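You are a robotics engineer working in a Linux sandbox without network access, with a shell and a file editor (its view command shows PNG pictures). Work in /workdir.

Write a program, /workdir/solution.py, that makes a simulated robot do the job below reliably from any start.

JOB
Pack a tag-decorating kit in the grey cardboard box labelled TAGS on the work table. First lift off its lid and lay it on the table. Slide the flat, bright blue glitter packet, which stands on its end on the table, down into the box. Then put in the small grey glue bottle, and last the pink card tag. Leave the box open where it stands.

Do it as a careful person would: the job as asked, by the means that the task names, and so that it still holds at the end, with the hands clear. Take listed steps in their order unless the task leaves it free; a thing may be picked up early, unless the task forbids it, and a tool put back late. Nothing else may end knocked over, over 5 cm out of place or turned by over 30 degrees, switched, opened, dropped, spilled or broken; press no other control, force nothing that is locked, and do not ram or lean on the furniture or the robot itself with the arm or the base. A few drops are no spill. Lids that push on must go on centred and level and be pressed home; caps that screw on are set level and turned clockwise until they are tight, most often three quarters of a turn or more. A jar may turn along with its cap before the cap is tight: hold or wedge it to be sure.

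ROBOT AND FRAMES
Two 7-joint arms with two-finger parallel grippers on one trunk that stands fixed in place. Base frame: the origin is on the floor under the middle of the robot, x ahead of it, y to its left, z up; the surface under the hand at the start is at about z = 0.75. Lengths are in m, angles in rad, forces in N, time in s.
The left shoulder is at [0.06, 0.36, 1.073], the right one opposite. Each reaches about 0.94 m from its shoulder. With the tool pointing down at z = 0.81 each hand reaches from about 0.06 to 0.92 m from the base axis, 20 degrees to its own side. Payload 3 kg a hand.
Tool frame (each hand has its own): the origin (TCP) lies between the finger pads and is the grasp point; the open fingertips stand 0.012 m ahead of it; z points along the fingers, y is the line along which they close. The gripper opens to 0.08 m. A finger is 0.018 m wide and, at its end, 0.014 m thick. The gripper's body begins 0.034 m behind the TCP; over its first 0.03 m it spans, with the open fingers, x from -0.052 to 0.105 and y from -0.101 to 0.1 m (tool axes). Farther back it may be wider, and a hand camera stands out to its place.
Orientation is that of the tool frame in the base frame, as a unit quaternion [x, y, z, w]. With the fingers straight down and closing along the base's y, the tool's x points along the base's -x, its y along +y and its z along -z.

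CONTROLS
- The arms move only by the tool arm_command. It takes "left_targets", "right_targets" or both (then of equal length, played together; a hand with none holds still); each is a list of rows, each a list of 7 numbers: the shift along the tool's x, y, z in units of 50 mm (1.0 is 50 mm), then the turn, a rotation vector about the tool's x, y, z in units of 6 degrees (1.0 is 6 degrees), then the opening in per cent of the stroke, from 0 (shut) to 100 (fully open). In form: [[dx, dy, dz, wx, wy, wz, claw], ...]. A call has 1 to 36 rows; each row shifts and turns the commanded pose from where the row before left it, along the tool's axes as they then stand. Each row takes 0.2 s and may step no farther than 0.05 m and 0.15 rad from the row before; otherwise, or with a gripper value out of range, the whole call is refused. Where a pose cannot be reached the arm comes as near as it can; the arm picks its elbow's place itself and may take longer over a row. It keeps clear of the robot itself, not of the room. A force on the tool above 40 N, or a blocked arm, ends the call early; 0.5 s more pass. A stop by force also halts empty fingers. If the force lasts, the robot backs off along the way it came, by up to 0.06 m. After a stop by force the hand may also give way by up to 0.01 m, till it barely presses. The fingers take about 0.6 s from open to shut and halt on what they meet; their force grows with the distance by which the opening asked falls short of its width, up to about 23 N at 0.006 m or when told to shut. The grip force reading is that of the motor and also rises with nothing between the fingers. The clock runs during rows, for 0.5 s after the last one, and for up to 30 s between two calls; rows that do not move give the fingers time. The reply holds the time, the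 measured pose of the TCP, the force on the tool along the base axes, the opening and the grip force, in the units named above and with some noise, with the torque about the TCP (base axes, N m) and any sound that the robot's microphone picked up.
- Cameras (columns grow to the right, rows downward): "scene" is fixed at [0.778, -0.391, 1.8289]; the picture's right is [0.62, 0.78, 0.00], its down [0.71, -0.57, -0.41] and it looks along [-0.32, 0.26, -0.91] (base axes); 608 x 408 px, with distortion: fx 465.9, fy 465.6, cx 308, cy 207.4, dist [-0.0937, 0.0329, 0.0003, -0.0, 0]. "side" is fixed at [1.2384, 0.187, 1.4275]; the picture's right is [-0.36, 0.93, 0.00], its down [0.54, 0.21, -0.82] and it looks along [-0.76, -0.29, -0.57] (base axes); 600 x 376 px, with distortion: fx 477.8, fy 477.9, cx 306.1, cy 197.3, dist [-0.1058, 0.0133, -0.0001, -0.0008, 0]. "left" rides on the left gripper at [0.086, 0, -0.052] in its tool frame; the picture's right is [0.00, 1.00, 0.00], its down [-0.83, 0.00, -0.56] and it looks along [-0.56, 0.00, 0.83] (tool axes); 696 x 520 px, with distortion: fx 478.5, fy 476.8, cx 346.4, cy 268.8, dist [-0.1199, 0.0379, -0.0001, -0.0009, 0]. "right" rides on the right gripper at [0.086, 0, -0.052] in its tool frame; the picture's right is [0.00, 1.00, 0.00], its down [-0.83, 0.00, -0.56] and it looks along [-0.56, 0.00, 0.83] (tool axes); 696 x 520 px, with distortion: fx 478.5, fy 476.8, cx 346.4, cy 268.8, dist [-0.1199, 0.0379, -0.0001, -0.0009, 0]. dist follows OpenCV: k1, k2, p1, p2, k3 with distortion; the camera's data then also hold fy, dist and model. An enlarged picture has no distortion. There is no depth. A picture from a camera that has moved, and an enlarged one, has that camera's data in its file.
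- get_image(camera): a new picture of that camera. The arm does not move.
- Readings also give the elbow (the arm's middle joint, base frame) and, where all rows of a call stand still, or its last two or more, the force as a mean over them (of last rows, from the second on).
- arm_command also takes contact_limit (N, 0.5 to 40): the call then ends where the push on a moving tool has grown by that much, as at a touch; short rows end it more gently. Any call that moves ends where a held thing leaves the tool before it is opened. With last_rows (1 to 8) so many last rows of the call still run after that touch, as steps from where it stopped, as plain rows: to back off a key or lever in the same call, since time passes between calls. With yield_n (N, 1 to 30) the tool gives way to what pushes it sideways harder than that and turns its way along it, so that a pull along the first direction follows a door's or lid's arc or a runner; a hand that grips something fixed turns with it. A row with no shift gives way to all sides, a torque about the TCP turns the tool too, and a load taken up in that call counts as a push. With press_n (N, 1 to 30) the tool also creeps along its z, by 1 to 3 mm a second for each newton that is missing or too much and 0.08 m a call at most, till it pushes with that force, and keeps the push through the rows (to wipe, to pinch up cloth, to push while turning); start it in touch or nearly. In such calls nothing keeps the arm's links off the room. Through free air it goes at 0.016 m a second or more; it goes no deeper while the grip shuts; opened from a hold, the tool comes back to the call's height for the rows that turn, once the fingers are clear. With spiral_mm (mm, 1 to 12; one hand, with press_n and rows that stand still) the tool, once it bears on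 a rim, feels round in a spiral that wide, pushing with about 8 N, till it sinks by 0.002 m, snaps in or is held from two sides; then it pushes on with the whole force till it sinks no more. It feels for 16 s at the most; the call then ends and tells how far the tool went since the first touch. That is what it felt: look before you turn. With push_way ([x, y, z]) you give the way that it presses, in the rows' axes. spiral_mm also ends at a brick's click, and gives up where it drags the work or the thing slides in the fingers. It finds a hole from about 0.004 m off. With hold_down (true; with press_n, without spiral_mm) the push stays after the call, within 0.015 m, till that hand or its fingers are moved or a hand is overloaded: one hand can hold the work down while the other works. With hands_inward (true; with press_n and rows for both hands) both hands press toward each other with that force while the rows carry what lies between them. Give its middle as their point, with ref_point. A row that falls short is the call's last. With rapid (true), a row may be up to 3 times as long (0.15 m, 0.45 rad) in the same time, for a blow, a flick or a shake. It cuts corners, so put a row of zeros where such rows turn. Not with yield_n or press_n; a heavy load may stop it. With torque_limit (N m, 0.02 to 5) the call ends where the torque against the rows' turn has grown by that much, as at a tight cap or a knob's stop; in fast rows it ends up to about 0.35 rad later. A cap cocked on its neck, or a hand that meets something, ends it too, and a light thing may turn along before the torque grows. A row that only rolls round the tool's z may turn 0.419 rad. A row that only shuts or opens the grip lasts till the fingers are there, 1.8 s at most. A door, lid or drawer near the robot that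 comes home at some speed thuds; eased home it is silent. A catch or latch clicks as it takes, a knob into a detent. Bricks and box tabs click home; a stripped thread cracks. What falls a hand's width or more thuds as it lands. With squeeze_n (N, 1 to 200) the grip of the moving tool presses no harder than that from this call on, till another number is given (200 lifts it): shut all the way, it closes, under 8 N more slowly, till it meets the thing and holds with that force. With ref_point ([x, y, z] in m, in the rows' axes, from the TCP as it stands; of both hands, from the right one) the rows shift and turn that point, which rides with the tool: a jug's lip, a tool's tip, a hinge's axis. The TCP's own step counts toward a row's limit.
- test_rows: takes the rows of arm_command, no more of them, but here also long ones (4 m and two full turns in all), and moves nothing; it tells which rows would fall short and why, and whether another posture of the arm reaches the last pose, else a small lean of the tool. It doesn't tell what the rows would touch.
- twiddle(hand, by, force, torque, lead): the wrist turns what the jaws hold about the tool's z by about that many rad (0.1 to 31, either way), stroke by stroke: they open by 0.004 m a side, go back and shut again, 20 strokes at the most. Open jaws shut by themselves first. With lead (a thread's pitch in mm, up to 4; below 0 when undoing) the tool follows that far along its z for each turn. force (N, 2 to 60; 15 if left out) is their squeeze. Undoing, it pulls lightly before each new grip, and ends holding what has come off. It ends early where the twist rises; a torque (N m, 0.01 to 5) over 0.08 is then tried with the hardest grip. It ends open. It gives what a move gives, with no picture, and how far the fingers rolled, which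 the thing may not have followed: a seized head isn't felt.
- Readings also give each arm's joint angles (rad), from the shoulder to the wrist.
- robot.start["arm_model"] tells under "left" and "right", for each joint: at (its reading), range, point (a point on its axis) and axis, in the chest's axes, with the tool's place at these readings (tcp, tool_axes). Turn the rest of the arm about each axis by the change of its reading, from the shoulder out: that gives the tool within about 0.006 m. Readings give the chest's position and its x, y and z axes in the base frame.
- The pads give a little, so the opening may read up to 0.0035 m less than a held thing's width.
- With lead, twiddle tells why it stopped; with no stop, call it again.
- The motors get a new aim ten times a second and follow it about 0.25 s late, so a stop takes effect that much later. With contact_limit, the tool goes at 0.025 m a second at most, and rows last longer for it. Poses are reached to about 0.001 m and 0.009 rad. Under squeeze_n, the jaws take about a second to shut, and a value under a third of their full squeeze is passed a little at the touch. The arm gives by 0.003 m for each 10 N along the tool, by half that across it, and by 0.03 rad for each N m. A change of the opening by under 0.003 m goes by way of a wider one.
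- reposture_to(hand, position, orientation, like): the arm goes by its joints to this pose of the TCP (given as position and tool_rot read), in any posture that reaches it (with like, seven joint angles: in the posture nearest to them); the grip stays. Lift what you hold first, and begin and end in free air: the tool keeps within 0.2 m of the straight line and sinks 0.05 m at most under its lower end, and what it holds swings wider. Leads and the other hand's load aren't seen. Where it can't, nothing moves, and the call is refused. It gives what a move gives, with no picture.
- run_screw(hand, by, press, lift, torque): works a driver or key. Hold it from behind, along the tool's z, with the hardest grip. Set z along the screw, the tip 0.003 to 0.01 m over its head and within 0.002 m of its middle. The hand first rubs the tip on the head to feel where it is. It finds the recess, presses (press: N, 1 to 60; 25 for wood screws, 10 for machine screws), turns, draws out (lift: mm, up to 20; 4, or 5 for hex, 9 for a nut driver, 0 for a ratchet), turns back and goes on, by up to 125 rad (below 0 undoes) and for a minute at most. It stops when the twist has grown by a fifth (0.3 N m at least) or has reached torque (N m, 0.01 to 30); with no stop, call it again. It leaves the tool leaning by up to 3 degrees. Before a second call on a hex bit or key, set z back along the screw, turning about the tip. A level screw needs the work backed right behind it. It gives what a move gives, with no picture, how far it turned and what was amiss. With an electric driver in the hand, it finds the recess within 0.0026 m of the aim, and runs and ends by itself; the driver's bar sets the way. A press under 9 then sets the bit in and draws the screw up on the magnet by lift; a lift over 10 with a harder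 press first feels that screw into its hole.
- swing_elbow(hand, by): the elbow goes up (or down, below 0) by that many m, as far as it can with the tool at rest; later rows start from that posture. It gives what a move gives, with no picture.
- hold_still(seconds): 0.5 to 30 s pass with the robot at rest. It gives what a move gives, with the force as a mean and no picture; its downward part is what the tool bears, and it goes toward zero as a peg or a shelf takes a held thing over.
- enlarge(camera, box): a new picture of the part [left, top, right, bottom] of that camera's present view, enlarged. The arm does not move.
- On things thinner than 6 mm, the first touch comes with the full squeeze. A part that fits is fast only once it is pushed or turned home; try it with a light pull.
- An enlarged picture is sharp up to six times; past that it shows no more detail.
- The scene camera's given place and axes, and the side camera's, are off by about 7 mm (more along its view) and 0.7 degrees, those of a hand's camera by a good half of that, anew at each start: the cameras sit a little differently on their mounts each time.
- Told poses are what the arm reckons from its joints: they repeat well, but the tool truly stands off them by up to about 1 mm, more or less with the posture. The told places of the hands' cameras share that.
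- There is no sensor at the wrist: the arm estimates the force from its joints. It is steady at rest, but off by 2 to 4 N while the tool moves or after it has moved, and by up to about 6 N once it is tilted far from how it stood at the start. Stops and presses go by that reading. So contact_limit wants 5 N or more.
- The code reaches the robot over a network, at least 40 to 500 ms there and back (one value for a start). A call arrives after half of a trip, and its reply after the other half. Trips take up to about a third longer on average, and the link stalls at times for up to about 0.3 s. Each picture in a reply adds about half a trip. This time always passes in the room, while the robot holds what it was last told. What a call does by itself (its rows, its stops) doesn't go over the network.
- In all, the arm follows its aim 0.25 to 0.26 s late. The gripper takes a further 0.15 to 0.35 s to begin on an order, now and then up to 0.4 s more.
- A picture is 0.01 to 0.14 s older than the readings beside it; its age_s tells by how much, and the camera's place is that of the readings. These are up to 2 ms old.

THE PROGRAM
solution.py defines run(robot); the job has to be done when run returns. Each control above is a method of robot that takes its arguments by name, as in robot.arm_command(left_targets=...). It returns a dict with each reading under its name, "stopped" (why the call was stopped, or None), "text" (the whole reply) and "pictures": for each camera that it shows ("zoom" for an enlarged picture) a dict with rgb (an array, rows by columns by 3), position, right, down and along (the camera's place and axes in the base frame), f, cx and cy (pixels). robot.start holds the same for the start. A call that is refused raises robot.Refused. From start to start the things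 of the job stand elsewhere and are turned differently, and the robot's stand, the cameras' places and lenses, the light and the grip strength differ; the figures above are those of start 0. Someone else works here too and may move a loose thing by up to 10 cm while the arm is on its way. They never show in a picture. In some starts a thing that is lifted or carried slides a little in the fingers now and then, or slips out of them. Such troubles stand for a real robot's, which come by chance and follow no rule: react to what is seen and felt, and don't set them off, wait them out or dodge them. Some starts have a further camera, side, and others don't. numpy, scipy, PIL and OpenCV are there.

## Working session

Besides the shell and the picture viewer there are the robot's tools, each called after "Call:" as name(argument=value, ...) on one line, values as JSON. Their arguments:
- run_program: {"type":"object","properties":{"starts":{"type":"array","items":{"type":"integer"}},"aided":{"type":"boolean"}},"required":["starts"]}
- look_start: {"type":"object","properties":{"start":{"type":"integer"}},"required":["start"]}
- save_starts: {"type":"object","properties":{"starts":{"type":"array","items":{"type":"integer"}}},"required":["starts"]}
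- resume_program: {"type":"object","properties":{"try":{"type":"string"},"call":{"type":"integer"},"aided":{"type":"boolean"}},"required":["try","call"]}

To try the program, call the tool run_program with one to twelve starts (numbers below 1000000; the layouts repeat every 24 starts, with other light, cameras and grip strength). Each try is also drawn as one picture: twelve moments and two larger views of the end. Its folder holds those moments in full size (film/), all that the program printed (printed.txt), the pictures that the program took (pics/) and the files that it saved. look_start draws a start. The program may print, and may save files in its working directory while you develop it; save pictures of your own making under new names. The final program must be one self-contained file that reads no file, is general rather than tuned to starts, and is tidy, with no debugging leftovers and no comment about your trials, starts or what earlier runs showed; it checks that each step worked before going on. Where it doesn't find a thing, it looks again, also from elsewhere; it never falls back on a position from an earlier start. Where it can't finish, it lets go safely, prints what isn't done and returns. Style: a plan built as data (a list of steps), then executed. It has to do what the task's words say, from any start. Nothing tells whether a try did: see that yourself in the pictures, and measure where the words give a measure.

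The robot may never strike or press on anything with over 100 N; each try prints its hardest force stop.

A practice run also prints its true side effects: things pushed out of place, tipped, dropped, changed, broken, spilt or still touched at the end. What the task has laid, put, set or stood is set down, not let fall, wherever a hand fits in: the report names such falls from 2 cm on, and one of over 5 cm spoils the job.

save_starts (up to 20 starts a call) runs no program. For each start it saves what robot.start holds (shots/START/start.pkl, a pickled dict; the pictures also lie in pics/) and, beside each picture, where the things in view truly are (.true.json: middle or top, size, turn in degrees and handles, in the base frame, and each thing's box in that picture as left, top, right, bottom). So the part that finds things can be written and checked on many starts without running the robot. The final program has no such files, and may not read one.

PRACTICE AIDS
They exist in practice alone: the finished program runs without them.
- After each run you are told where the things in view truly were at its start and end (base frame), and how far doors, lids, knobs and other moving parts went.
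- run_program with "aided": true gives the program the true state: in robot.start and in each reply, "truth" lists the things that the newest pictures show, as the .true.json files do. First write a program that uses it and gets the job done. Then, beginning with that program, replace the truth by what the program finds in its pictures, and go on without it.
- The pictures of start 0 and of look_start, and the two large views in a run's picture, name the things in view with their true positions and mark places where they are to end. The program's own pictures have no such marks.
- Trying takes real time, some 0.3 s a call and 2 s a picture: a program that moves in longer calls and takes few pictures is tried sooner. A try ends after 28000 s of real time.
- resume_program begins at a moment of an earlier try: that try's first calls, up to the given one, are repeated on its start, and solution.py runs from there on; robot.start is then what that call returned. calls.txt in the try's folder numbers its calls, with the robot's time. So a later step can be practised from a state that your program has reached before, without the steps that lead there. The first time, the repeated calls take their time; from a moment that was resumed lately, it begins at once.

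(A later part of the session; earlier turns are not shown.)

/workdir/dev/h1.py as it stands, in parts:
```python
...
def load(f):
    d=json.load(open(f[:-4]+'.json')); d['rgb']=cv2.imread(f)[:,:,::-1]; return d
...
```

```bash
cd /workdir && python3 - <<'EOF'
import numpy as np,cv2,glob
fs=sorted(glob.glob('runs/033_start160/in_*tag*.npz'))+sorted(glob.glob('runs/033_start164/in_*bottle*.npz'))+sorted(glob.glob('runs/033_start164/in_*tag*.npz'))[:1]
print(fs)
ims=[]
for f in fs[:6]:
    d=np.load(f); im=np.ascontiguousarray(d['rgb'][:,:,::-1]); c,_=cv2.findContours(d['mouth'].astype('u1'),0,1); cv2.drawContours(im,c,-1,(0,255,0),1); cv2.putText(im,f[9:],(5,20),0,.6,(0,255,255),1); ims.append(cv2.resize(im,None,fx=.7,fy=.7,interpolation=3))
ims+=[ims[0]*0]*(-len(ims)%3)
cv2.imwrite('pics/a.png',np.vstack([np.hstack(ims[k:k+3]) for k in range(0,len(ims),3)]))
EOF
```

```text
['runs/033_start160/in_200_tag.npz', 'runs/033_start164/in_271_bottle.npz']
```

View /workdir/pics/a.png

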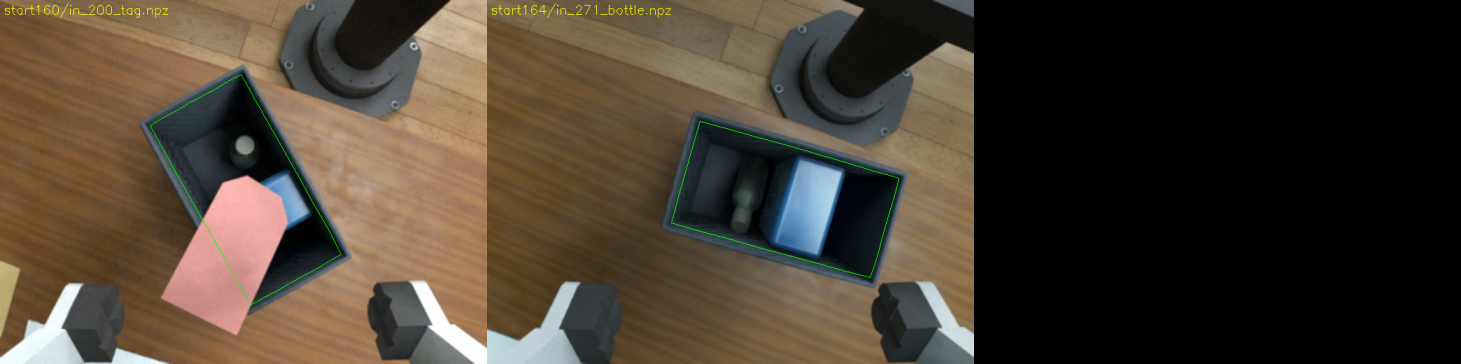

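```bash
cd /workdir; wc -l src/*.py; cat src/a_vision.py
```

```text
  422 src/a_vision.py
  214 src/b_arms.py
  218 src/c_scene.py
  923 src/d_steps.py
 1777 total
"""Pack a tag-decorating kit: lid off, then glitter packet, glue bottle and card tag into the box."""
import contextlib
import copy
import functools
import itertools
from dataclasses import dataclass
from typing import Callable

import cv2
import numpy as np
from scipy.ndimage import distance_transform_edt, gaussian_filter, map_coordinates, uniform_filter1d
from scipy.optimize import least_squares
from scipy.spatial.transform import Rotation

TABLE = 0.75
UP = np.array([0.0, 0.0, 1.0])
HANDS = ("left", "right")
DEG = np.pi / 180


class Trouble(Exception):
    """Something did not go as planned; the step may be tried again."""


# ---------------------------------------------------------------- geometry

def vec(*values):
    return np.array(values, float)


def heading(angle):
    return vec(np.cos(angle), np.sin(angle), 0)


def wrap(angle, period=2 * np.pi):
    return (angle + period / 2) % period - period / 2


def ramp(value, zero, one):
    return np.clip((value - zero) / (one - zero), 0, 1)


def frame(position=(0, 0, 0), turn=(0, 0, 0)):
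    """A rigid transform from a position and a rotation vector or matrix."""
    result = np.eye(4)
    result[:3, :3] = turn if np.ndim(turn) == 2 else cv2.Rodrigues(np.array(turn, float))[0]
    result[:3, 3] = position
    return result


def inverse(pose):
    return frame(-pose[:3, :3].T @ pose[:3, 3], pose[:3, :3].T)


def apply(pose, points):
    return np.asarray(points) @ pose[:3, :3].T + pose[:3, 3]


def shifted(pose, shift):
    return frame(shift) @ pose


def place(pose):
    return pose[:3, 3].copy()


def bearing(direction):
    return np.arctan2(direction[1], direction[0])


def apart(a, b):
    return np.linalg.norm(a[:3, 3] - b[:3, 3])


def angle_between(a, b):
    return np.arccos(np.clip((np.sum(a[:3, :3] * b[:3, :3]) - 1) / 2, -1, 1))


def between(a, b, share):
    step = inverse(a) @ b
    return a @ frame(share * place(step), share * Rotation.from_matrix(step[:3, :3]).as_rotvec())


def about(point, turn):
    """The transform that turns by a rotation vector about a point."""
    return frame(point, turn) @ frame(-np.asarray(point))


def tightness(gap, least, ample):
    """A cost: none for an ample gap, one for the least gap that will do, endless below that."""
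    return np.inf if gap < least else ramp(gap, ample, least)


# ---------------------------------------------------------------- the things

def cuboid(half, middle=(0, 0, 0)):
    return np.array(list(itertools.product((-1, 1), repeat=3))) * half + middle


def shell(half, middle=(0, 0, 0), pitch=0.008):
    """Points all over the surface of a cuboid."""
    grid = np.array(list(itertools.product(*[np.linspace(-1, 1, int(2 * h / pitch) + 2) for h in half])))
    return grid[abs(grid).max(1) == 1] * half + middle


def rounded(half, radius):
    ways = np.array([w for w in itertools.product((0, 1), repeat=3) if any(w)], float)
    corner = np.array(half) - radius + radius * ways / np.linalg.norm(ways, axis=1)[:, None]
    return (cuboid(1.0)[:, None] * corner).reshape(-1, 3)


def lathe(*rings):
    angles = np.linspace(0, 2 * np.pi, 24, endpoint=False)
    return np.array([radius * heading(a) + height * UP for radius, height in rings for a in angles])


def turns(count, span, tip=(0, 0, 0)):
    return [frame(turn=UP * span * k / count) @ frame(turn=tip) for k in range(count)]


@dataclass(frozen=True, eq=False)
class Shape:
    """A thing as convex parts about its middle, with its colour and the ways it can rest."""
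    name: str
    colour: str
    half: np.ndarray
    parts: list
    rests: list
    symmetry: int = 2

    def alike(self, pose, other):
        """Of the poses that look the same as this one, the one turned most like the other."""
        return min((pose @ spin for spin in turns(self.symmetry, 2 * np.pi)), key=lambda at: angle_between(at, other))

    def resting(self, spot, rest, level=TABLE):
        height = np.abs(rest[2, :3]) @ self.half
        return frame([spot[0], spot[1], level + height], rest[:3, :3])

    def corners(self, pose):
        return apply(pose, np.vstack(self.parts))

    def distance(self, pose, points):
        """How far each point is from the thing's bounding box."""
        return np.linalg.norm(np.maximum(abs(apply(inverse(pose), points)) - self.half, 0), axis=-1)


def make_shapes():
    box, lid = vec(0.0755, 0.041, 0.07), vec(0.08, 0.0455, 0.011)
    packet, bottle, tag = vec(0.0355, 0.02, 0.0555), vec(0.014, 0.014, 0.0425), vec(0.028, 0.0004, 0.05)
    card = [[side * x, y, z] for x, z in ((0.0281, -0.0501), (0.0281, 0.0361), (0.0151, 0.0501))
            for side in (-1, 1) for y in (-tag[1], tag[1])]
    on_side, on_edge = (np.pi / 2, 0, 0), (0, np.pi / 2, 0)
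    return (
        Shape("shut box", "grey", vec(*lid[:2], box[2]),
              [rounded(box, 0.002), rounded(lid, 0.002) + LID_SEAT], turns(12, np.pi)),
        Shape("box", "grey", box, [rounded(box, 0.002)], turns(12, np.pi)),
        Shape("lid", "grey", lid, [rounded(lid, 0.002)], turns(12, np.pi)),
        Shape("glitter packet", "blue", packet, [rounded(packet, 0.0038)],
              turns(12, np.pi) + turns(12, np.pi, on_side) + turns(12, np.pi, on_edge)),
        Shape("glue bottle", "olive", bottle,
              [lathe((0.012, -0.0425), (0.014, -0.039), (0.014, 0.0075), (0.007, 0.022)),
               lathe((0.008, 0.0255), (0.008, 0.0425))],
              turns(1, 0) + turns(24, 2 * np.pi, on_side), symmetry=360),
        Shape("card tag", "pink", tag, [np.array(card)], turns(24, 2 * np.pi, on_side)),
    )


LID_SEAT = vec(0, 0, 0.062)
SHUT_BOX, BOX, LID, PACKET, BOTTLE, TAG = make_shapes()
THINGS = (SHUT_BOX, TAG, PACKET, BOTTLE)


# ---------------------------------------------------------------- pictures

def off_wood(red, blue):
    """How far a hue lies off the table's wood: above zero toward pink, below toward green and grey."""
    return red + 0.4 * blue - 0.125


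COLOURS = {
    "wood": lambda red, blue, light: ramp(abs(off_wood(red, blue)), 0.13, 0.09) * ramp(blue, -0.03, -0.08),
    "paper": lambda red, blue, light: ramp(abs(red), 0.2, 0.14) * ramp(abs(blue), 0.2, 0.14) * ramp(light, 4.4, 4.6),
    "blue": lambda red, blue, light: ramp(blue - red, 0.4, 0.55) * ramp(blue, 0.1, 0.16) * ramp(light, 2.9, 3.3),
    "grey": lambda red, blue, light: ramp(blue - red, 0.55, 0.42) * np.maximum(
        ramp(blue - red - 0.2 * ramp(light, 4.0, 5.0), -0.08, 0.02) * ramp(blue, -0.1, -0.03),
        ramp(light, 4.1, 3.8) * ramp(red, 0.14, 0.06)),  # in the shade it takes on the table's tint
    "olive": lambda red, blue, light: (ramp(off_wood(red, blue), -0.07, -0.13) * ramp(blue, -0.02, -0.07)
                                       * ramp(red, -0.26, -0.18)),
    "pale": lambda red, blue, light: ramp(blue - red, 0.2, 0.12) * ramp(light, 3.6, 4.0),
    "pink": lambda red, blue, light: (ramp(off_wood(red, blue), 0.02, 0.08) * ramp(abs(blue), 0.17, 0.11)
                                      * ramp(red, 0.54, 0.46)),
}


class Camera:
    """What is learnt about a hand's camera: how it sits off its told place, and its colour cast."""

    def __init__(self):
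        self.mount = np.zeros(6)
        self.cast = 0.0


class View:
    """One picture of a hand's camera, with the parts of it that are hidden by something nearer."""

    def __init__(self, picture, camera):
        self.camera = camera
        axes = np.column_stack([picture[key] for key in ("right", "down", "along")])
        self.told = frame(picture["position"], Rotation.from_matrix(axes).as_matrix())
        self.focus = vec(picture["f"], picture.get("fy", picture["f"]))
        self.middle = vec(picture["cx"], picture["cy"])
        self.lens = np.array(picture.get("dist", np.zeros(5)), float)
        self.rgb = cv2.GaussianBlur(np.asarray(picture["rgb"], np.float32), (0, 0), 0.8)
        self.open = np.ones(self.rgb.shape[:2], np.float32)
        self.maps = {}

    @property
    def eye(self):
        return self.told @ frame(self.camera.mount[:3], self.camera.mount[3:])

    def rays(self, points):
        local = apply(inverse(self.eye), points)
        return np.clip(local[..., :2] / np.maximum(local[..., 2:], 0.005), -8, 8)

    def project(self, points):
        ray = self.rays(points)
        k1, k2, p1, p2, k3 = self.lens
        square = (ray ** 2).sum(-1, keepdims=True)
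        skew = 2 * ray * (ray @ vec(p2, p1))[..., None] + square * vec(p2, p1)
        bent = ray * (1 + square * (k1 + square * (k2 + square * k3))) + skew
        return np.clip(self.middle + self.focus * bent, -9000, 9000)

    def ground(self, pixel, height):
        """The point at this height that a pixel looks at."""
        bent = (np.array(pixel, float) - self.middle) / self.focus
        ray = cv2.undistortPoints(bent.reshape(1, 1, 2), np.eye(3), self.lens).ravel()
        way = self.eye[:3, :3] @ vec(*ray, 1)
        return place(self.eye) + way * (height - self.eye[2, 3]) / min(way[2], -0.05)

    def doubt(self, shape, pose):
        """By how many pixels the thing's outline may be off, given how well the camera's place is known."""
        error = 0.0005 if self.camera.mount.any() else 0.001
        return max(1, error * self.focus[0] / max(shape.distance(pose, place(self.eye)), 0.06))

    def hues(self):
        logs = np.log(cv2.GaussianBlur(self.rgb, (0, 0), 0.9) + 4)
        red, blue = logs[..., 0] - logs[..., 1], logs[..., 2] - logs[..., 1]
        return red - self.camera.cast, blue + 0.7 * self.camera.cast, logs.mean(2)

    def colour(self, name):
        if name not in self.maps:
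            self.maps[name] = COLOURS[name](*self.hues()).astype(np.float32)
        return self.maps[name]

    def cover(self, points):
        """The mask of a convex body."""
        ring = points[cv2.convexHull(self.rays(points).astype(np.float32), returnPoints=False).ravel()]
        line = np.linspace(ring, np.roll(ring, -1, 0), 8, axis=1).reshape(-1, 3)
        return cv2.fillPoly(np.zeros_like(self.open), [self.project(line).round().astype(np.int32)], 1) > 0

    def without(self, bodies):
        """The same view with these convex bodies masked out."""
        view = copy.copy(self)
        view.open = self.open.copy()
        for body in bodies:
            view.open[self.cover(body)] = 0
        return view


def sample(image, pixels):
    pixels = pixels.astype(np.float32)
    return cv2.remap(image, pixels[..., 0], pixels[..., 1], cv2.INTER_LINEAR)


def outline(view, shape, pose, count=140):
    """Points of the shape's silhouette (in its own frame) and their outward normals in the picture."""
    rings = []
    for part in shape.parts:
        rays = view.rays(apply(pose, part)).astype(np.float32)
        order = cv2.convexHull(rays, returnPoints=False).ravel()
        order = np.append(order, order[0])
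        along = np.append(0, np.cumsum(np.linalg.norm(np.diff(rays[order], axis=0), axis=1)))
        rings.append((part[order], rays[order], along))
    step = sum(along[-1] for _, _, along in rings) / count + 1e-9
    points, ahead = [], []
    for index, (corners, _, along) in enumerate(rings):
        at = np.arange(step / 2, along[-1], step)
        here, there = (np.column_stack([np.interp(s, along, c) for c in corners.T]) for s in (at, at + step / 20))
        keep = np.ones(len(at), bool)
        for _, rays, _ in rings[:index] + rings[index + 1:]:
            side, to = np.diff(rays, axis=0), view.rays(apply(pose, here))[:, None] - rays[:-1]
            keep &= (side[:, 0] * to[..., 1] - side[:, 1] * to[..., 0] < 0).any(1)
        points.append(here[keep])
        ahead.append(there[keep])
    points, ahead = np.vstack(points), np.vstack(ahead)
    pixels = view.project(apply(pose, points))
    tangent = view.project(apply(pose, ahead)) - pixels
    normals = tangent[:, ::-1] * (1, -1) / (np.linalg.norm(tangent, axis=1)[:, None] + 1e-9)
    return points, pixels, normals


def edges(view, shape, pose, reach):
    """For each silhouette point, the edge nearby with the shape's colour on its inner side only."""
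    points, pixels, normals = outline(view, shape, pose)
    if not len(points):
        return points, pixels, normals, np.zeros(0, bool), np.zeros(0, bool)
    steps = np.arange(-round(reach) - 5, round(reach) + 5.1, 0.5)
    line = pixels[:, None] + steps[:, None] * normals[:, None]
    rgb = sample(view.rgb, line)
    slope = np.roll(rgb, -1, 1) - np.roll(rgb, 1, 1)
    slope = np.linalg.norm(slope - 0.6 * slope.mean(2, keepdims=True), axis=2)
    own = sample(view.colour(shape.colour), line)
    if shape.colour == "blue":  # its glossy sides turn grey at a grazing view
        own = np.minimum(own + 0.5 * sample(view.colour("grey"), line), 1)
    own = uniform_filter1d(own, 5, axis=1)
    free = uniform_filter1d(sample(view.open, line), 15, axis=1) > 0.99
    gate = (np.roll(own, 6, 1) - np.roll(own, -6, 1)) * free * (abs(steps) <= reach)
    before, after = np.roll(slope, 1, 1), np.roll(slope, -1, 1)
    score = np.sqrt(slope) * gate * (slope >= before) * (slope > after) / (1 + (steps / reach) ** 2)
    best = (np.arange(len(points)), score.argmax(1))
    fine = 0.25 * (after - before)[best] / np.maximum((2 * slope - before - after)[best], 1e-6)
    found = (score[best] > 0) & (gate[best] > 0.25)
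    marks = pixels + normals * (steps[best[1]] + np.clip(fine, -0.25, 0.25))[:, None]
    return points, marks, normals, found, free[:, len(steps) // 2]


ON_TABLE = vec(0.05, 0.05, 1e-5, 1e-5, 1e-5, 0.5)
MOUNT_ERROR = vec(0.004, 0.004, 0.006, 0.007, 0.007, 0.007)


@dataclass(eq=False)
class Sighting:
    pose: np.ndarray
    match: float
    seen: float

    @property
    def good(self):
        return self.match > 0.62 and self.seen > 0.2

    @property
    def merit(self):
        return self.match * min(self.seen + 0.2, 1)


def fit(views, shape, pose, play=ON_TABLE, pivot=None, camera=None, reaches=(12, 8, 5, 3, 3)):
    """Lay the shape's silhouette on the edges in the views.

    play is how far the pose may shift and turn in the pivot's frame. With a camera, its mount is fitted too.
    """
    pivot = frame(place(pose)) if pivot is None else pivot
    local = inverse(pivot) @ pose
    scale = play if camera is None else np.append(play, MOUNT_ERROR)
    state = np.zeros(6) if camera is None else np.append(np.zeros(6), camera.mount / MOUNT_ERROR)

    def settle(state):
        change = state * scale
        if camera is not None:
            camera.mount = change[6:]
        return pivot @ frame(change[:3], change[3:6]) @ local

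    def misses(state, marks):
        pose = settle(state)
        return [((view.project(apply(pose, points)) - pixels) * normals).sum(1) / doubt
                for view, doubt, (points, pixels, normals, _, _) in zip(views, doubts, marks)]

    def cost(state, marks, soft):
        gaps = np.concatenate([gap[mark[3]] for gap, mark in zip(misses(state, marks), marks)])
        return np.append(0.5 * gaps / (1 + (gaps / soft) ** 2) ** 0.35, state)

    for reach in reaches:
        doubts = [view.doubt(shape, settle(state)) for view in views]
        marks = [edges(view, shape, settle(state), reach * doubt) for view, doubt in zip(views, doubts)]
        state = least_squares(cost, state, args=(marks, reach / 3), x_scale="jac", max_nfev=8).x
    hit = np.concatenate([mark[3] & (abs(gap) < 2) for gap, mark in zip(misses(state, marks), marks)])
    free = np.concatenate([mark[4] for mark in marks])
    return Sighting(settle(state), (hit & free).sum() / max(free.sum(), 1), free.sum() / max(len(free), 1))


def slide(view, shape, pose, field):
    """Move a resting pose to where its outline best encloses the colour; gives a score and that pose."""
    _, pixels, normals = outline(view, shape, pose, 60)
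    if len(pixels) < 10:
        return -1, pose
    middle = view.project(place(pose))
    size = np.median(np.linalg.norm(pixels - middle, axis=1))
    shifts = np.stack(np.meshgrid(*[np.linspace(-0.6, 0.6, 17) * size] * 2), -1).reshape(-1, 1, 2)
    margin = normals * max(3, 0.08 * size)
    inner, outer, core = (sample(field, shifts + p).mean(1) for p in
                          (pixels - margin, pixels + margin, (pixels + middle) / 2))
    score = inner - outer + 0.5 * core
    return score.max(), frame(view.ground(middle + shifts[score.argmax(), 0], pose[2, 3]), pose[:3, :3])


def search(view, shape, level):
    """Sightings of the shape resting at this level anywhere in the view."""
    colour = view.colour(shape.colour)
    field = cv2.GaussianBlur((colour - 0.5) * view.open, (0, 0), 1.5)
    mask = cv2.morphologyEx(np.uint8(field > 0.05), cv2.MORPH_OPEN, np.ones((5, 5), np.uint8))
    _, _, stats, middles = cv2.connectedComponentsWithStats(mask)
    face = 4 * np.prod(np.sort(shape.half)[1:])
    guesses = []
    for area, pixel in zip(stats[1:, cv2.CC_STAT_AREA], middles[1:]):
        spot = view.ground(pixel, level + shape.half[2])
        share = area * (np.linalg.norm(spot - place(view.eye)) / view.focus[0]) ** 2 / face
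        if 0.12 < share < 6:
            for rest in shape.rests:
                pose = shape.resting(spot, rest, level)
                guesses.append(slide(view, shape, frame(view.ground(pixel, pose[2, 3]), pose[:3, :3]), field))
    guesses = sorted(guesses, key=lambda guess: -guess[0])[:6]
    return [fit([view], shape, slide(view, shape, pose, field)[1]) for score, pose in guesses if score > 0.25]


def learn_cast(camera, views):
    """Set the camera's colour cast so that the table's wood has its usual hue."""
    for _ in range(2):
        red, blue, _ = (np.concatenate([h[::4, ::4].ravel() for h in hue]) for hue in zip(*(v.hues() for v in views)))
        brown = (blue < -0.2) & (blue > -0.55) & (abs(off_wood(red, blue)) < 0.2)
        if brown.any():
            camera.cast += float(np.median(off_wood(red, blue)[brown])) / 0.72
    for view in views:
        view.maps.clear()
```

```bash
cd /workdir; cat src/b_arms.py
```

```text
# ---------------------------------------------------------------- the hands

SIDE = {"left": 1, "right": -1}
OTHER = {"left": "right", "right": "left"}
SHOULDER = {hand: vec(0.06, 0.36 * side, 1.073) for hand, side in SIDE.items()}
WRIST, FINGERTIP = vec(0, 0, -0.207), 0.012
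CAMERA_AT, CAMERA_WAY = vec(0.086, 0, -0.052), vec(-0.56, 0, 0.83)
STROKE = 0.08
TRAVEL = TABLE + 0.28  # a held thing passes over the box at this height of the tool
GUARDED = TABLE + 0.17  # below this height a hand comes down ready to stop at a touch

PALM = np.vstack([shell((0.032, 0.101, 0.033), (0, 0, -0.067)), shell((0.01, 0.02, 0.02), (-0.042, 0, -0.054))])
HAND_BODY = np.vstack([PALM, shell((0.02, 0.02, 0.02), CAMERA_AT),
                       shell((0.05, 0.05, 0.03), (0, 0, -0.13), pitch=0.02), lathe((0.09, -0.17), (0.1, -0.22))])


def fingers(opening, margin=0.0):
    """Points on each of the two fingers, in the tool frame."""
    finger = np.array([(x, opening / 2 + y, z)
                       for z in np.linspace(FINGERTIP + margin, -0.036, 7)
                       for x in np.linspace(-1, 1, 3) * (0.0105 + margin)
                       for y in np.linspace(-margin, np.interp(z, (-0.02, FINGERTIP), (0.027, 0.015)) + margin, 3)])
    return [finger * (1, side, 1) for side in (-1, 1)]


@functools.lru_cache(maxsize=None)
def hand_points(opening):
    return np.vstack([HAND_BODY, *fingers(opening)])


def tool(position, yaw, pitch=0.0, roll=0.0):
    """A tool pose; with all angles zero the fingers point down and the camera is on the robot's side."""
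    return frame(position, Rotation.from_euler("ZYX", [yaw, np.pi + pitch, roll]).as_matrix())


def easy_yaw(hand, pose):
    """The yaw at which the last joint of the wrist is in the middle of its range."""
    return bearing(apply(pose, WRIST) - SHOULDER[hand]) - SIDE[hand] * 45 * DEG


def stance(hand, pose):
    """The pose as position, yaw, pitch and roll, with the yaw that the wrist would take."""
    easy = easy_yaw(hand, pose)
    return vec(*place(pose), easy + wrap(bearing(-pose[:3, 0]) - easy),
               np.arcsin(np.clip(pose[2, 0], -1, 1)), np.arctan2(-pose[2, 1], -pose[2, 2]))


def spare_reach(hand, pose):
    arm = SHOULDER[hand] - apply(pose, WRIST)
    along = arm @ pose[:3, 2]
    return 0.719 - np.hypot(along, np.linalg.norm(arm - along * pose[:3, 2]) - 0.088)


def strain(hand, pose):
    """A cost that grows as the arm is stretched, is folded up or nears the end of its wrist's range."""
    arm = apply(pose, WRIST) - SHOULDER[hand]
    unfolded = np.linalg.norm(arm) - 0.15 * max(pose[:3, 2] @ heading(bearing(arm)), 0)
    twist = abs(stance(hand, pose)[3] - easy_yaw(hand, pose))
    return (tightness(spare_reach(hand, pose), 0.014, 0.07) + tightness(unfolded, 0.24, 0.32)
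            + tightness(164 * DEG - twist, 18 * DEG, 90 * DEG))


def overhead(hand, pose):
    """The pose raised to the height of travel, and drawn in if that is out of reach."""
    pose = shifted(pose, UP * max(TRAVEL - pose[2, 3], 0))
    inward = heading(bearing(SHOULDER[hand] - place(pose)))
    for _ in range(30):
        if spare_reach(hand, pose) < 0.01:
            pose = shifted(pose, 0.005 * inward)
    return pose


def parked(hand):
    return tool((0.5, 0.6 * SIDE[hand], TABLE + 0.42), 0)


class Arms:
    """Drives both arms by poses in the base frame."""

    def __init__(self, robot):
        self.robot = robot
        self.reading = robot.start
        self.aim = {hand: self.pose(hand) for hand in HANDS}
        self.claw = {hand: STROKE for hand in HANDS}
        self.load = {hand: None for hand in HANDS}
        self.stuck = set()

    def pose(self, hand):
        return frame(self.reading[hand + "_position"], Rotation.from_quat(self.reading[hand + "_tool_rot"]).as_matrix())

    def opening(self, hand):
        return self.reading[hand + "_opening"]

    def force(self, hand):
        return np.array(self.reading[hand + "_ft_force"])

    def rows(self, paths, step, turn):
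        """Rows that lead each hand through its list of poses, all hands in time with each other."""
        stances = {hand: np.array([stance(hand, pose) for pose in [self.aim[hand], *path]])
                   for hand, path in paths.items()}
        needs = [np.maximum(np.linalg.norm(legs[:, :3], axis=1) / step, abs(legs[:, 3:]).sum(1) / turn)
                 for legs in (np.diff(line, axis=0) for line in stances.values())]
        counts = np.maximum(np.ceil(np.max(needs, axis=0)), 1).astype(int)
        rows = {}
        for hand, line in stances.items():
            poses = [self.aim[hand]] + [tool(s[:3], *s[3:]) for a, b, count in zip(line, line[1:], counts)
                                        for s in np.linspace(a, b, count + 1)[1:]]
            moves = [inverse(a) @ b for a, b in zip(poses, poses[1:])]
            rows[hand] = [vec(*place(move) / 0.05, *Rotation.from_matrix(move[:3, :3]).as_rotvec() / (6 * DEG),
                              np.clip(100 * self.claw[hand] / STROKE, 0, 100)).tolist() for move in moves]
        return rows

    def can_follow(self, paths):
        rows = self.rows(paths, 0.2, 0.6)
        text = self.robot.test_rows(**{hand + "_targets": rows[hand][:36] for hand in rows})["text"]
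        return "fall short" not in text

    def send(self, paths, step=0.04, turn=0.14, braced=False, **options):
        """Run the paths; gives the reason if the robot stopped early. Braced hands stay short of their aim."""
        rows = self.rows({hand: [*path, path[-1]] for hand, path in paths.items()}, step, turn)
        for first in range(0, len(next(iter(rows.values()))), 36):
            targets = {hand + "_targets": rows[hand][first:first + 36] for hand in rows}
            self.reading = self.robot.arm_command(**targets, **options)
            if self.reading["stopped"]:
                break
        for hand, path in paths.items():
            self.aim[hand] = self.reckon_aim(hand, path[-1], braced)
            if "left the tool" in (self.reading["stopped"] or ""):
                self.load[hand] = None
        return self.reading["stopped"]

    def reckon_aim(self, hand, goal, braced):
        """The pose that the arm is now commanded to, from which the next rows start."""
        pose = self.pose(hand)
        if self.reading["stopped"] or apart(pose, goal) > 0.012:
            return pose
        if braced:
            return goal
        aim = between(goal, pose, 0.25)
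        return frame(place(pose), aim[:3, :3]) if apart(pose, goal) > 0.002 else aim

    def move(self, paths, **options):
        """Run the paths through free air."""
        stopped = self.send(paths, **options)
        if stopped:
            raise Trouble(stopped)
        for hand, path in paths.items():
            if apart(self.pose(hand), path[-1]) > 0.012:
                self.stuck.add(hand)
                raise Trouble(f"the {hand} hand fell short of its goal")

    def shift(self, hand, by, **options):
        self.move({hand: [shifted(self.aim[hand], by)]}, **options)

    def feel(self, hand, by, limit=6):
        """Go straight on until something is touched, creeping at the last; gives how much of the way was left."""
        length = np.linalg.norm(by)
        end = place(self.pose(hand)) + by
        path = [shifted(self.aim[hand], by * (1 - short / length)) for short in np.linspace(min(0.009, length), 0, 7)]
        self.send({hand: path}, step=0.02, braced=True, contact_limit=limit)
        return (end - place(self.pose(hand))) @ by / length

    def ease(self, hand):
        """Take the push off what the hand has come down on."""
        self.move({hand: [shifted(self.aim[hand], UP * (self.pose(hand)[2, 3] + 0.001 - self.aim[hand][2, 3]))]})

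    def trim(self, hand, goal, within=0.0007):
        """Bring the measured pose onto a goal that is close by."""
        for _ in range(3):
            if apart(self.pose(hand), goal) > within or angle_between(self.pose(hand), goal) > 10 * within:
                self.move({hand: [goal @ inverse(self.pose(hand)) @ self.aim[hand]]}, step=0.01, turn=0.06)

    def grip(self, hand, opening, **options):
        self.claw[hand] = opening
        self.send({hand: [self.aim[hand]]}, **options)

    def route(self, hand, goal):
        start = self.aim[hand]
        if apart(start, goal) < 0.015 and angle_between(start, goal) < 10 * DEG:
            return [goal]
        return [overhead(hand, start), overhead(hand, goal), goal]

    def park(self, *hands):
        for hand in hands:
            if apart(self.aim[hand], parked(hand)) > 0.02:
                self.move({hand: self.route(hand, parked(hand))})
                if abs(self.reading[hand + "_joint angles"][0]) > 1.4 and not self.load[hand]:
                    self.unwind(hand)

    def unwind(self, hand):
        """Bring an arm whose joints have wound up back into its first posture, high over the table."""
        self.stuck.discard(hand)
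        spot = vec(max(self.aim[hand][0, 3], 0.45), self.aim[hand][1, 3], TABLE + 0.42)
        goal = overhead(hand, tool(spot, 0))
        with contextlib.suppress(self.robot.Refused):
            self.reading = self.robot.reposture_to(
                hand=hand, position=place(goal).tolist(), like=list(self.robot.start[hand + "_joint angles"]),
                orientation=Rotation.from_matrix(goal[:3, :3]).as_quat().tolist())
            self.aim[hand] = self.pose(hand)

    def travel(self, hand, goal, alone=True):
        """Go up, across and down to the goal, with the other hand out of the way."""
        if alone:
            self.park(OTHER[hand])
        path = self.route(hand, goal)
        pace = dict(step=0.03, turn=0.1) if self.load[hand] else {}
        depth = GUARDED - goal[2, 3]
        if depth > 0 and len(path) > 1:
            self.move({hand: path[:-1] + [shifted(goal, UP * depth)]}, **pace)
            self.move({hand: [goal]}, contact_limit=12)
        else:
            self.move({hand: path}, **pace)
```

```bash
cd /workdir; cat src/c_scene.py
```

```text
# ---------------------------------------------------------------- the table and what stands on it

CROWDED = 4.0


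class Table:
    """The table's near edge, and how much bare wood there is around each place."""
    CELL = 0.0025
    GRID = np.stack(np.broadcast_arrays(np.arange(0.2, 1.0, CELL)[:, None], np.arange(-0.9, 0.7, CELL), TABLE), -1)

    def __init__(self, views, bodies):
        tints = dict.fromkeys((shape.colour for shape in THINGS), 0)
        framed, shown, wooden, papered, hue = np.zeros((5, *self.GRID.shape[:2]))
        for view in views:
            pixels = view.project(self.GRID)
            clear = sample(view.without(bodies).open, pixels) > 0.99
            red, blue, light = (sample(image.astype(np.float32), pixels) for image in view.hues())
            wood = clear & (COLOURS["wood"](red, blue, light) > 0.4)
            around = gaussian_filter(light * wood, 16) / (gaussian_filter(1.0 * wood, 16) + 1e-6)
            wood &= light < around + 0.2  # things of paler wood stand out from the table around them
            framed += sample(view.open, pixels) > 0.99
            shown += clear
            wooden += wood
            papered += clear & ~wood & (COLOURS["paper"](red, blue, light) > 0.5)
            hue += wood * off_wood(red, blue)
            for name in tints:
                tints[name] += clear * COLOURS[name](red, blue, light)
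        self.tinted = {name: np.uint8(tint >= np.minimum(0.5 * shown, 1.1)) for name, tint in tints.items()}
        self.edge, self.inward = self.find_edge(hue, wooden)
        self.to_clutter = self.distances((framed == 0) | (wooden < 0.5 * shown))
        self.to_objects = self.distances((framed == 0) | (wooden + papered < 0.5 * shown))

    def distances(self, covered):
        patches = cv2.morphologyEx(np.uint8(covered & (self.inside(self.GRID) > 0.01)), cv2.MORPH_OPEN, np.ones((4, 4)))
        return distance_transform_edt(patches == 0) * self.CELL

    def lookup(self, image, points, stride=1):
        cells = (np.asarray(points)[..., :2] - self.GRID[0, 0, :2]) / (self.CELL * stride)
        return map_coordinates(image, np.moveaxis(cells, -1, 0), order=1, mode="nearest")

    def find_edge(self, hue, weight):
        """The line across which the mean hue steps from the floor's wood to the table's."""
        depths, across = np.arange(0.22, 0.62, 0.001), np.arange(-0.5, 0.5, 0.005)
        lines = []
        for slant in np.arange(-8, 8.1, 0.25) * DEG:
            points = depths[:, None, None] * heading(slant) + across[:, None] * heading(slant + np.pi / 2)
            counts = self.lookup(weight, points).sum(1)
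            profile = uniform_filter1d(self.lookup(hue, points).sum(1) / (counts + 20), 9)
            rise = (profile[10:] - profile[:-10]) * (np.minimum(counts[10:], counts[:-10]) > 60)
            lines.append((rise.max(), depths[rise.argmax() + 5], slant))
        rise, edge, slant = max(lines)
        if rise < 0.02:
            raise Trouble("the table's edge is not seen")
        return edge, slant

    def spot(self, inside, across):
        return (self.edge + inside) * heading(self.inward) + across * heading(self.inward + np.pi / 2) + TABLE * UP

    def inside(self, points):
        return np.asarray(points) @ heading(self.inward) - self.edge

    def room(self, points):
        return self.lookup(self.to_clutter, points)

    def crowding(self, points):
        """A cost for a hand that comes low over clutter of unknown height, which is anything but flat paper."""
        near = ramp(self.lookup(self.to_objects, points), 0.04, 0.012)
        return CROWDED * np.max(near * ramp(points[:, 2] - TABLE, 0.11, 0.07))

    def is_fixture(self, shape, pose):
        """Whether this has lain among the clutter from the first and only looks like the thing."""
        axis = apply(pose, np.linspace(-UP, UP, 11) * shape.half)
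        return np.sum((self.room(axis) == 0) & (self.lookup(self.tinted[shape.colour], axis) > 0)) > 1


SWEEPS = (  # pairs of tool poses, left and right, from which the whole table is seen
    [(tool((0.47, left, 1.22), 0, 12 * DEG), tool((0.47, right, 1.22), 0, 12 * DEG))
     for left, right in ((0.1, -0.52), (0.42, -0.2))],
    [(tool((0.58, left, 1.15), -80 * DEG, 20 * DEG), tool((0.58, right, 1.15), 80 * DEG, 20 * DEG))
     for left, right in ((0.0, -0.55), (0.25, -0.3), (0.5, -0.05))],
)
CALIBRATION = ((-85, 0.3, 10), (0, 0.36, 20), (85, 0.3, 10))  # turn, distance and pitch of each look


class Scene:
    """Finds the things with the hands' cameras and remembers where they are."""

    def __init__(self, robot, arms):
        self.robot, self.arms = robot, arms
        self.cameras = {hand: Camera() for hand in HANDS}
        self.poses = {}
        self.views = []  # kept until the table is mapped from them
        self.table = None

    def snap(self, hand):
        view = View(self.robot.get_image(camera=hand)["pictures"][hand], self.cameras[hand])
        margin = 0.002 if self.cameras[hand].mount.any() else 0.005
        view = view.without(apply(self.arms.pose(hand), finger) for finger in fingers(self.arms.opening(hand), margin))
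        if self.table is None:
            self.views = self.views[-19:] + [view]
        return view

    def obstacles(self, *besides):
        return [(shape, pose) for shape, pose in self.poses.items() if shape not in besides]

    def gap(self, points, *besides):
        """The least distance from the points to the known things other than those named."""
        return min([shape.distance(pose, points).min() for shape, pose in self.obstacles(*besides)], default=1.0)

    def unblocked(self, view, shape, pose):
        """The view with the things masked that stand in front of this one."""
        def distance(other):
            return np.linalg.norm((place(other) - place(view.eye))[:2])
        flat = pose[2, 3] < TABLE + 0.02
        return view.without(other.corners(at) for other, at in self.obstacles(shape)
                            if at[2, 3] > TABLE + 0.02 and (flat or distance(at) < distance(pose)))

    def sightings(self, view, shape):
        """Where a view shows the thing, the best first. What has slipped from a hand may lie on the lid."""
        def over_lid(sighting):
            return LID.distance(self.poses[LID], vec(*place(sighting.pose)[:2], TABLE)) < 0.008
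        found = search(view, shape, TABLE)
        if LID in self.poses and shape in (PACKET, BOTTLE):
            raised = search(view, shape, TABLE + 2 * LID.half[2])
            found = [*itertools.filterfalse(over_lid, found), *filter(over_lid, raised)]
        return sorted(found, key=lambda sighting: -sighting.merit)

    def follow(self, views, shape, guess=None):
        """Update a thing's pose from views of the place where it was; tells whether it was seen."""
        guess = self.poses[shape] if guess is None else guess
        views = [self.unblocked(view, shape, guess) for view in views]
        best = fit(views, shape, guess)
        if best.match < 0.8 or best.seen < 0.35:
            found = [fit(views, shape, s.pose) for view in views for s in self.sightings(view, shape)[:3]]
            better = [s for s in found if s.seen > 0.6 and s.merit > best.merit + 0.05 and apart(s.pose, guess) < 0.15]
            best = max(better, key=lambda sighting: sighting.merit, default=best)
        if best.good:
            self.poses[shape] = shape.alike(best.pose, guess)
        return best.good

    def look(self, hand, spot, turn=0.0, distance=0.28, pitch=20 * DEG):
        """Take a picture of a spot, from as near to the wished direction as the arm allows."""
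        for back, share in itertools.product((0, 0.1, 0.2), np.linspace(1, 0, 11)):
            pose = tool((0, 0, 0), bearing(spot - SHOULDER[hand]) + turn * share,
                        pitch * share - (1 - share) * (10 * DEG + back))
            pose = shifted(pose, spot - apply(pose, CAMERA_AT + (distance + back) * CAMERA_WAY))
            if strain(hand, pose) < 1.2 and pose[2, 3] > GUARDED:
                self.arms.travel(hand, pose)
                return self.snap(hand)
        raise Trouble("a place is too far away to look at")

    def nearer_hand(self, spot):
        hand = "left" if spot[1] > 0.05 else "right"
        return OTHER[hand] if self.arms.load[hand] else hand

    def inspect(self, shape, guess):
        """Look at a thing from close by, if need be from a second side."""
        spot = place(guess)
        hand = self.nearer_hand(spot)
        return any(self.follow([self.look(hand, spot, turn * SIDE[hand])], shape, guess) for turn in (0, -80 * DEG))

    def sweep(self, stations):
        views = []
        for goals in stations:
            self.arms.move({hand: [overhead(hand, self.arms.aim[hand]), goal] for hand, goal in zip(HANDS, goals)})
            views += [self.snap(hand) for hand in HANDS]
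        return views

    def plausible(self, shape, pose):
        """Whether a sighting is within reach on the table, and neither in the box nor part of the clutter."""
        spot = place(pose)
        if shape is not BOX and BOX in self.poses and BOX.distance(self.poses[BOX], spot) == 0:
            return False
        if self.table is not None and (self.table.inside(spot) < -0.02 or self.table.is_fixture(shape, pose)):
            return False
        return min(np.linalg.norm(spot - at) for at in SHOULDER.values()) < 0.88

    def guesses(self, views, shape):
        """Different places where the thing may be, the likeliest first."""
        found = [s for view in views for s in self.sightings(view, shape) if s.match > 0.5 and s.seen > 0.3]
        poses = []
        for sighting in sorted(found, key=lambda s: -s.merit - 0.1 * abs(s.pose[2, 2])):
            if all(apart(sighting.pose, pose) > 0.05 for pose in poses) and self.plausible(shape, sighting.pose):
                poses.append(sighting.pose)
        return poses[:3]

    def finds(self, shape, views=()):
        """Look for a thing: where it was, where these views suggest, or else anywhere on the table."""
        if shape in self.poses and self.inspect(shape, self.poses[shape]):
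            return True
        self.poses.pop(shape, None)
        return any(self.inspect(shape, guess) for stations in ([], *SWEEPS)
                   for guess in self.guesses(self.sweep(stations) or views, shape))

    def locate(self, shape, views=()):
        if not self.finds(shape, views):
            raise Trouble(f"the {shape.name} is not found")

    def recall(self, shape):
        """A thing's pose as last seen; it is looked for if it was lost from view."""
        if shape not in self.poses:
            self.locate(shape)
        return self.poses[shape]

    def calibrate(self, hand, shape, guess):
        """Learn how the camera sits on the hand by looking at one thing from three sides; tells whether that worked."""
        camera = self.cameras[hand]
        views = [self.unblocked(self.look(hand, place(guess), turn * DEG, distance, pitch * DEG), shape, guess)
                 for turn, distance, pitch in CALIBRATION]
        sighting = fit(views, shape, guess, camera=camera, reaches=(16, 20, 12, 8, 5, 3, 3))
        agreed = sighting.match > 0.8 and sighting.seen > 0.6 and np.all(abs(camera.mount) < 4 * MOUNT_ERROR)
        if agreed:
            self.poses[shape] = sighting.pose
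        else:
            camera.mount = np.zeros(6)
        return agreed
```

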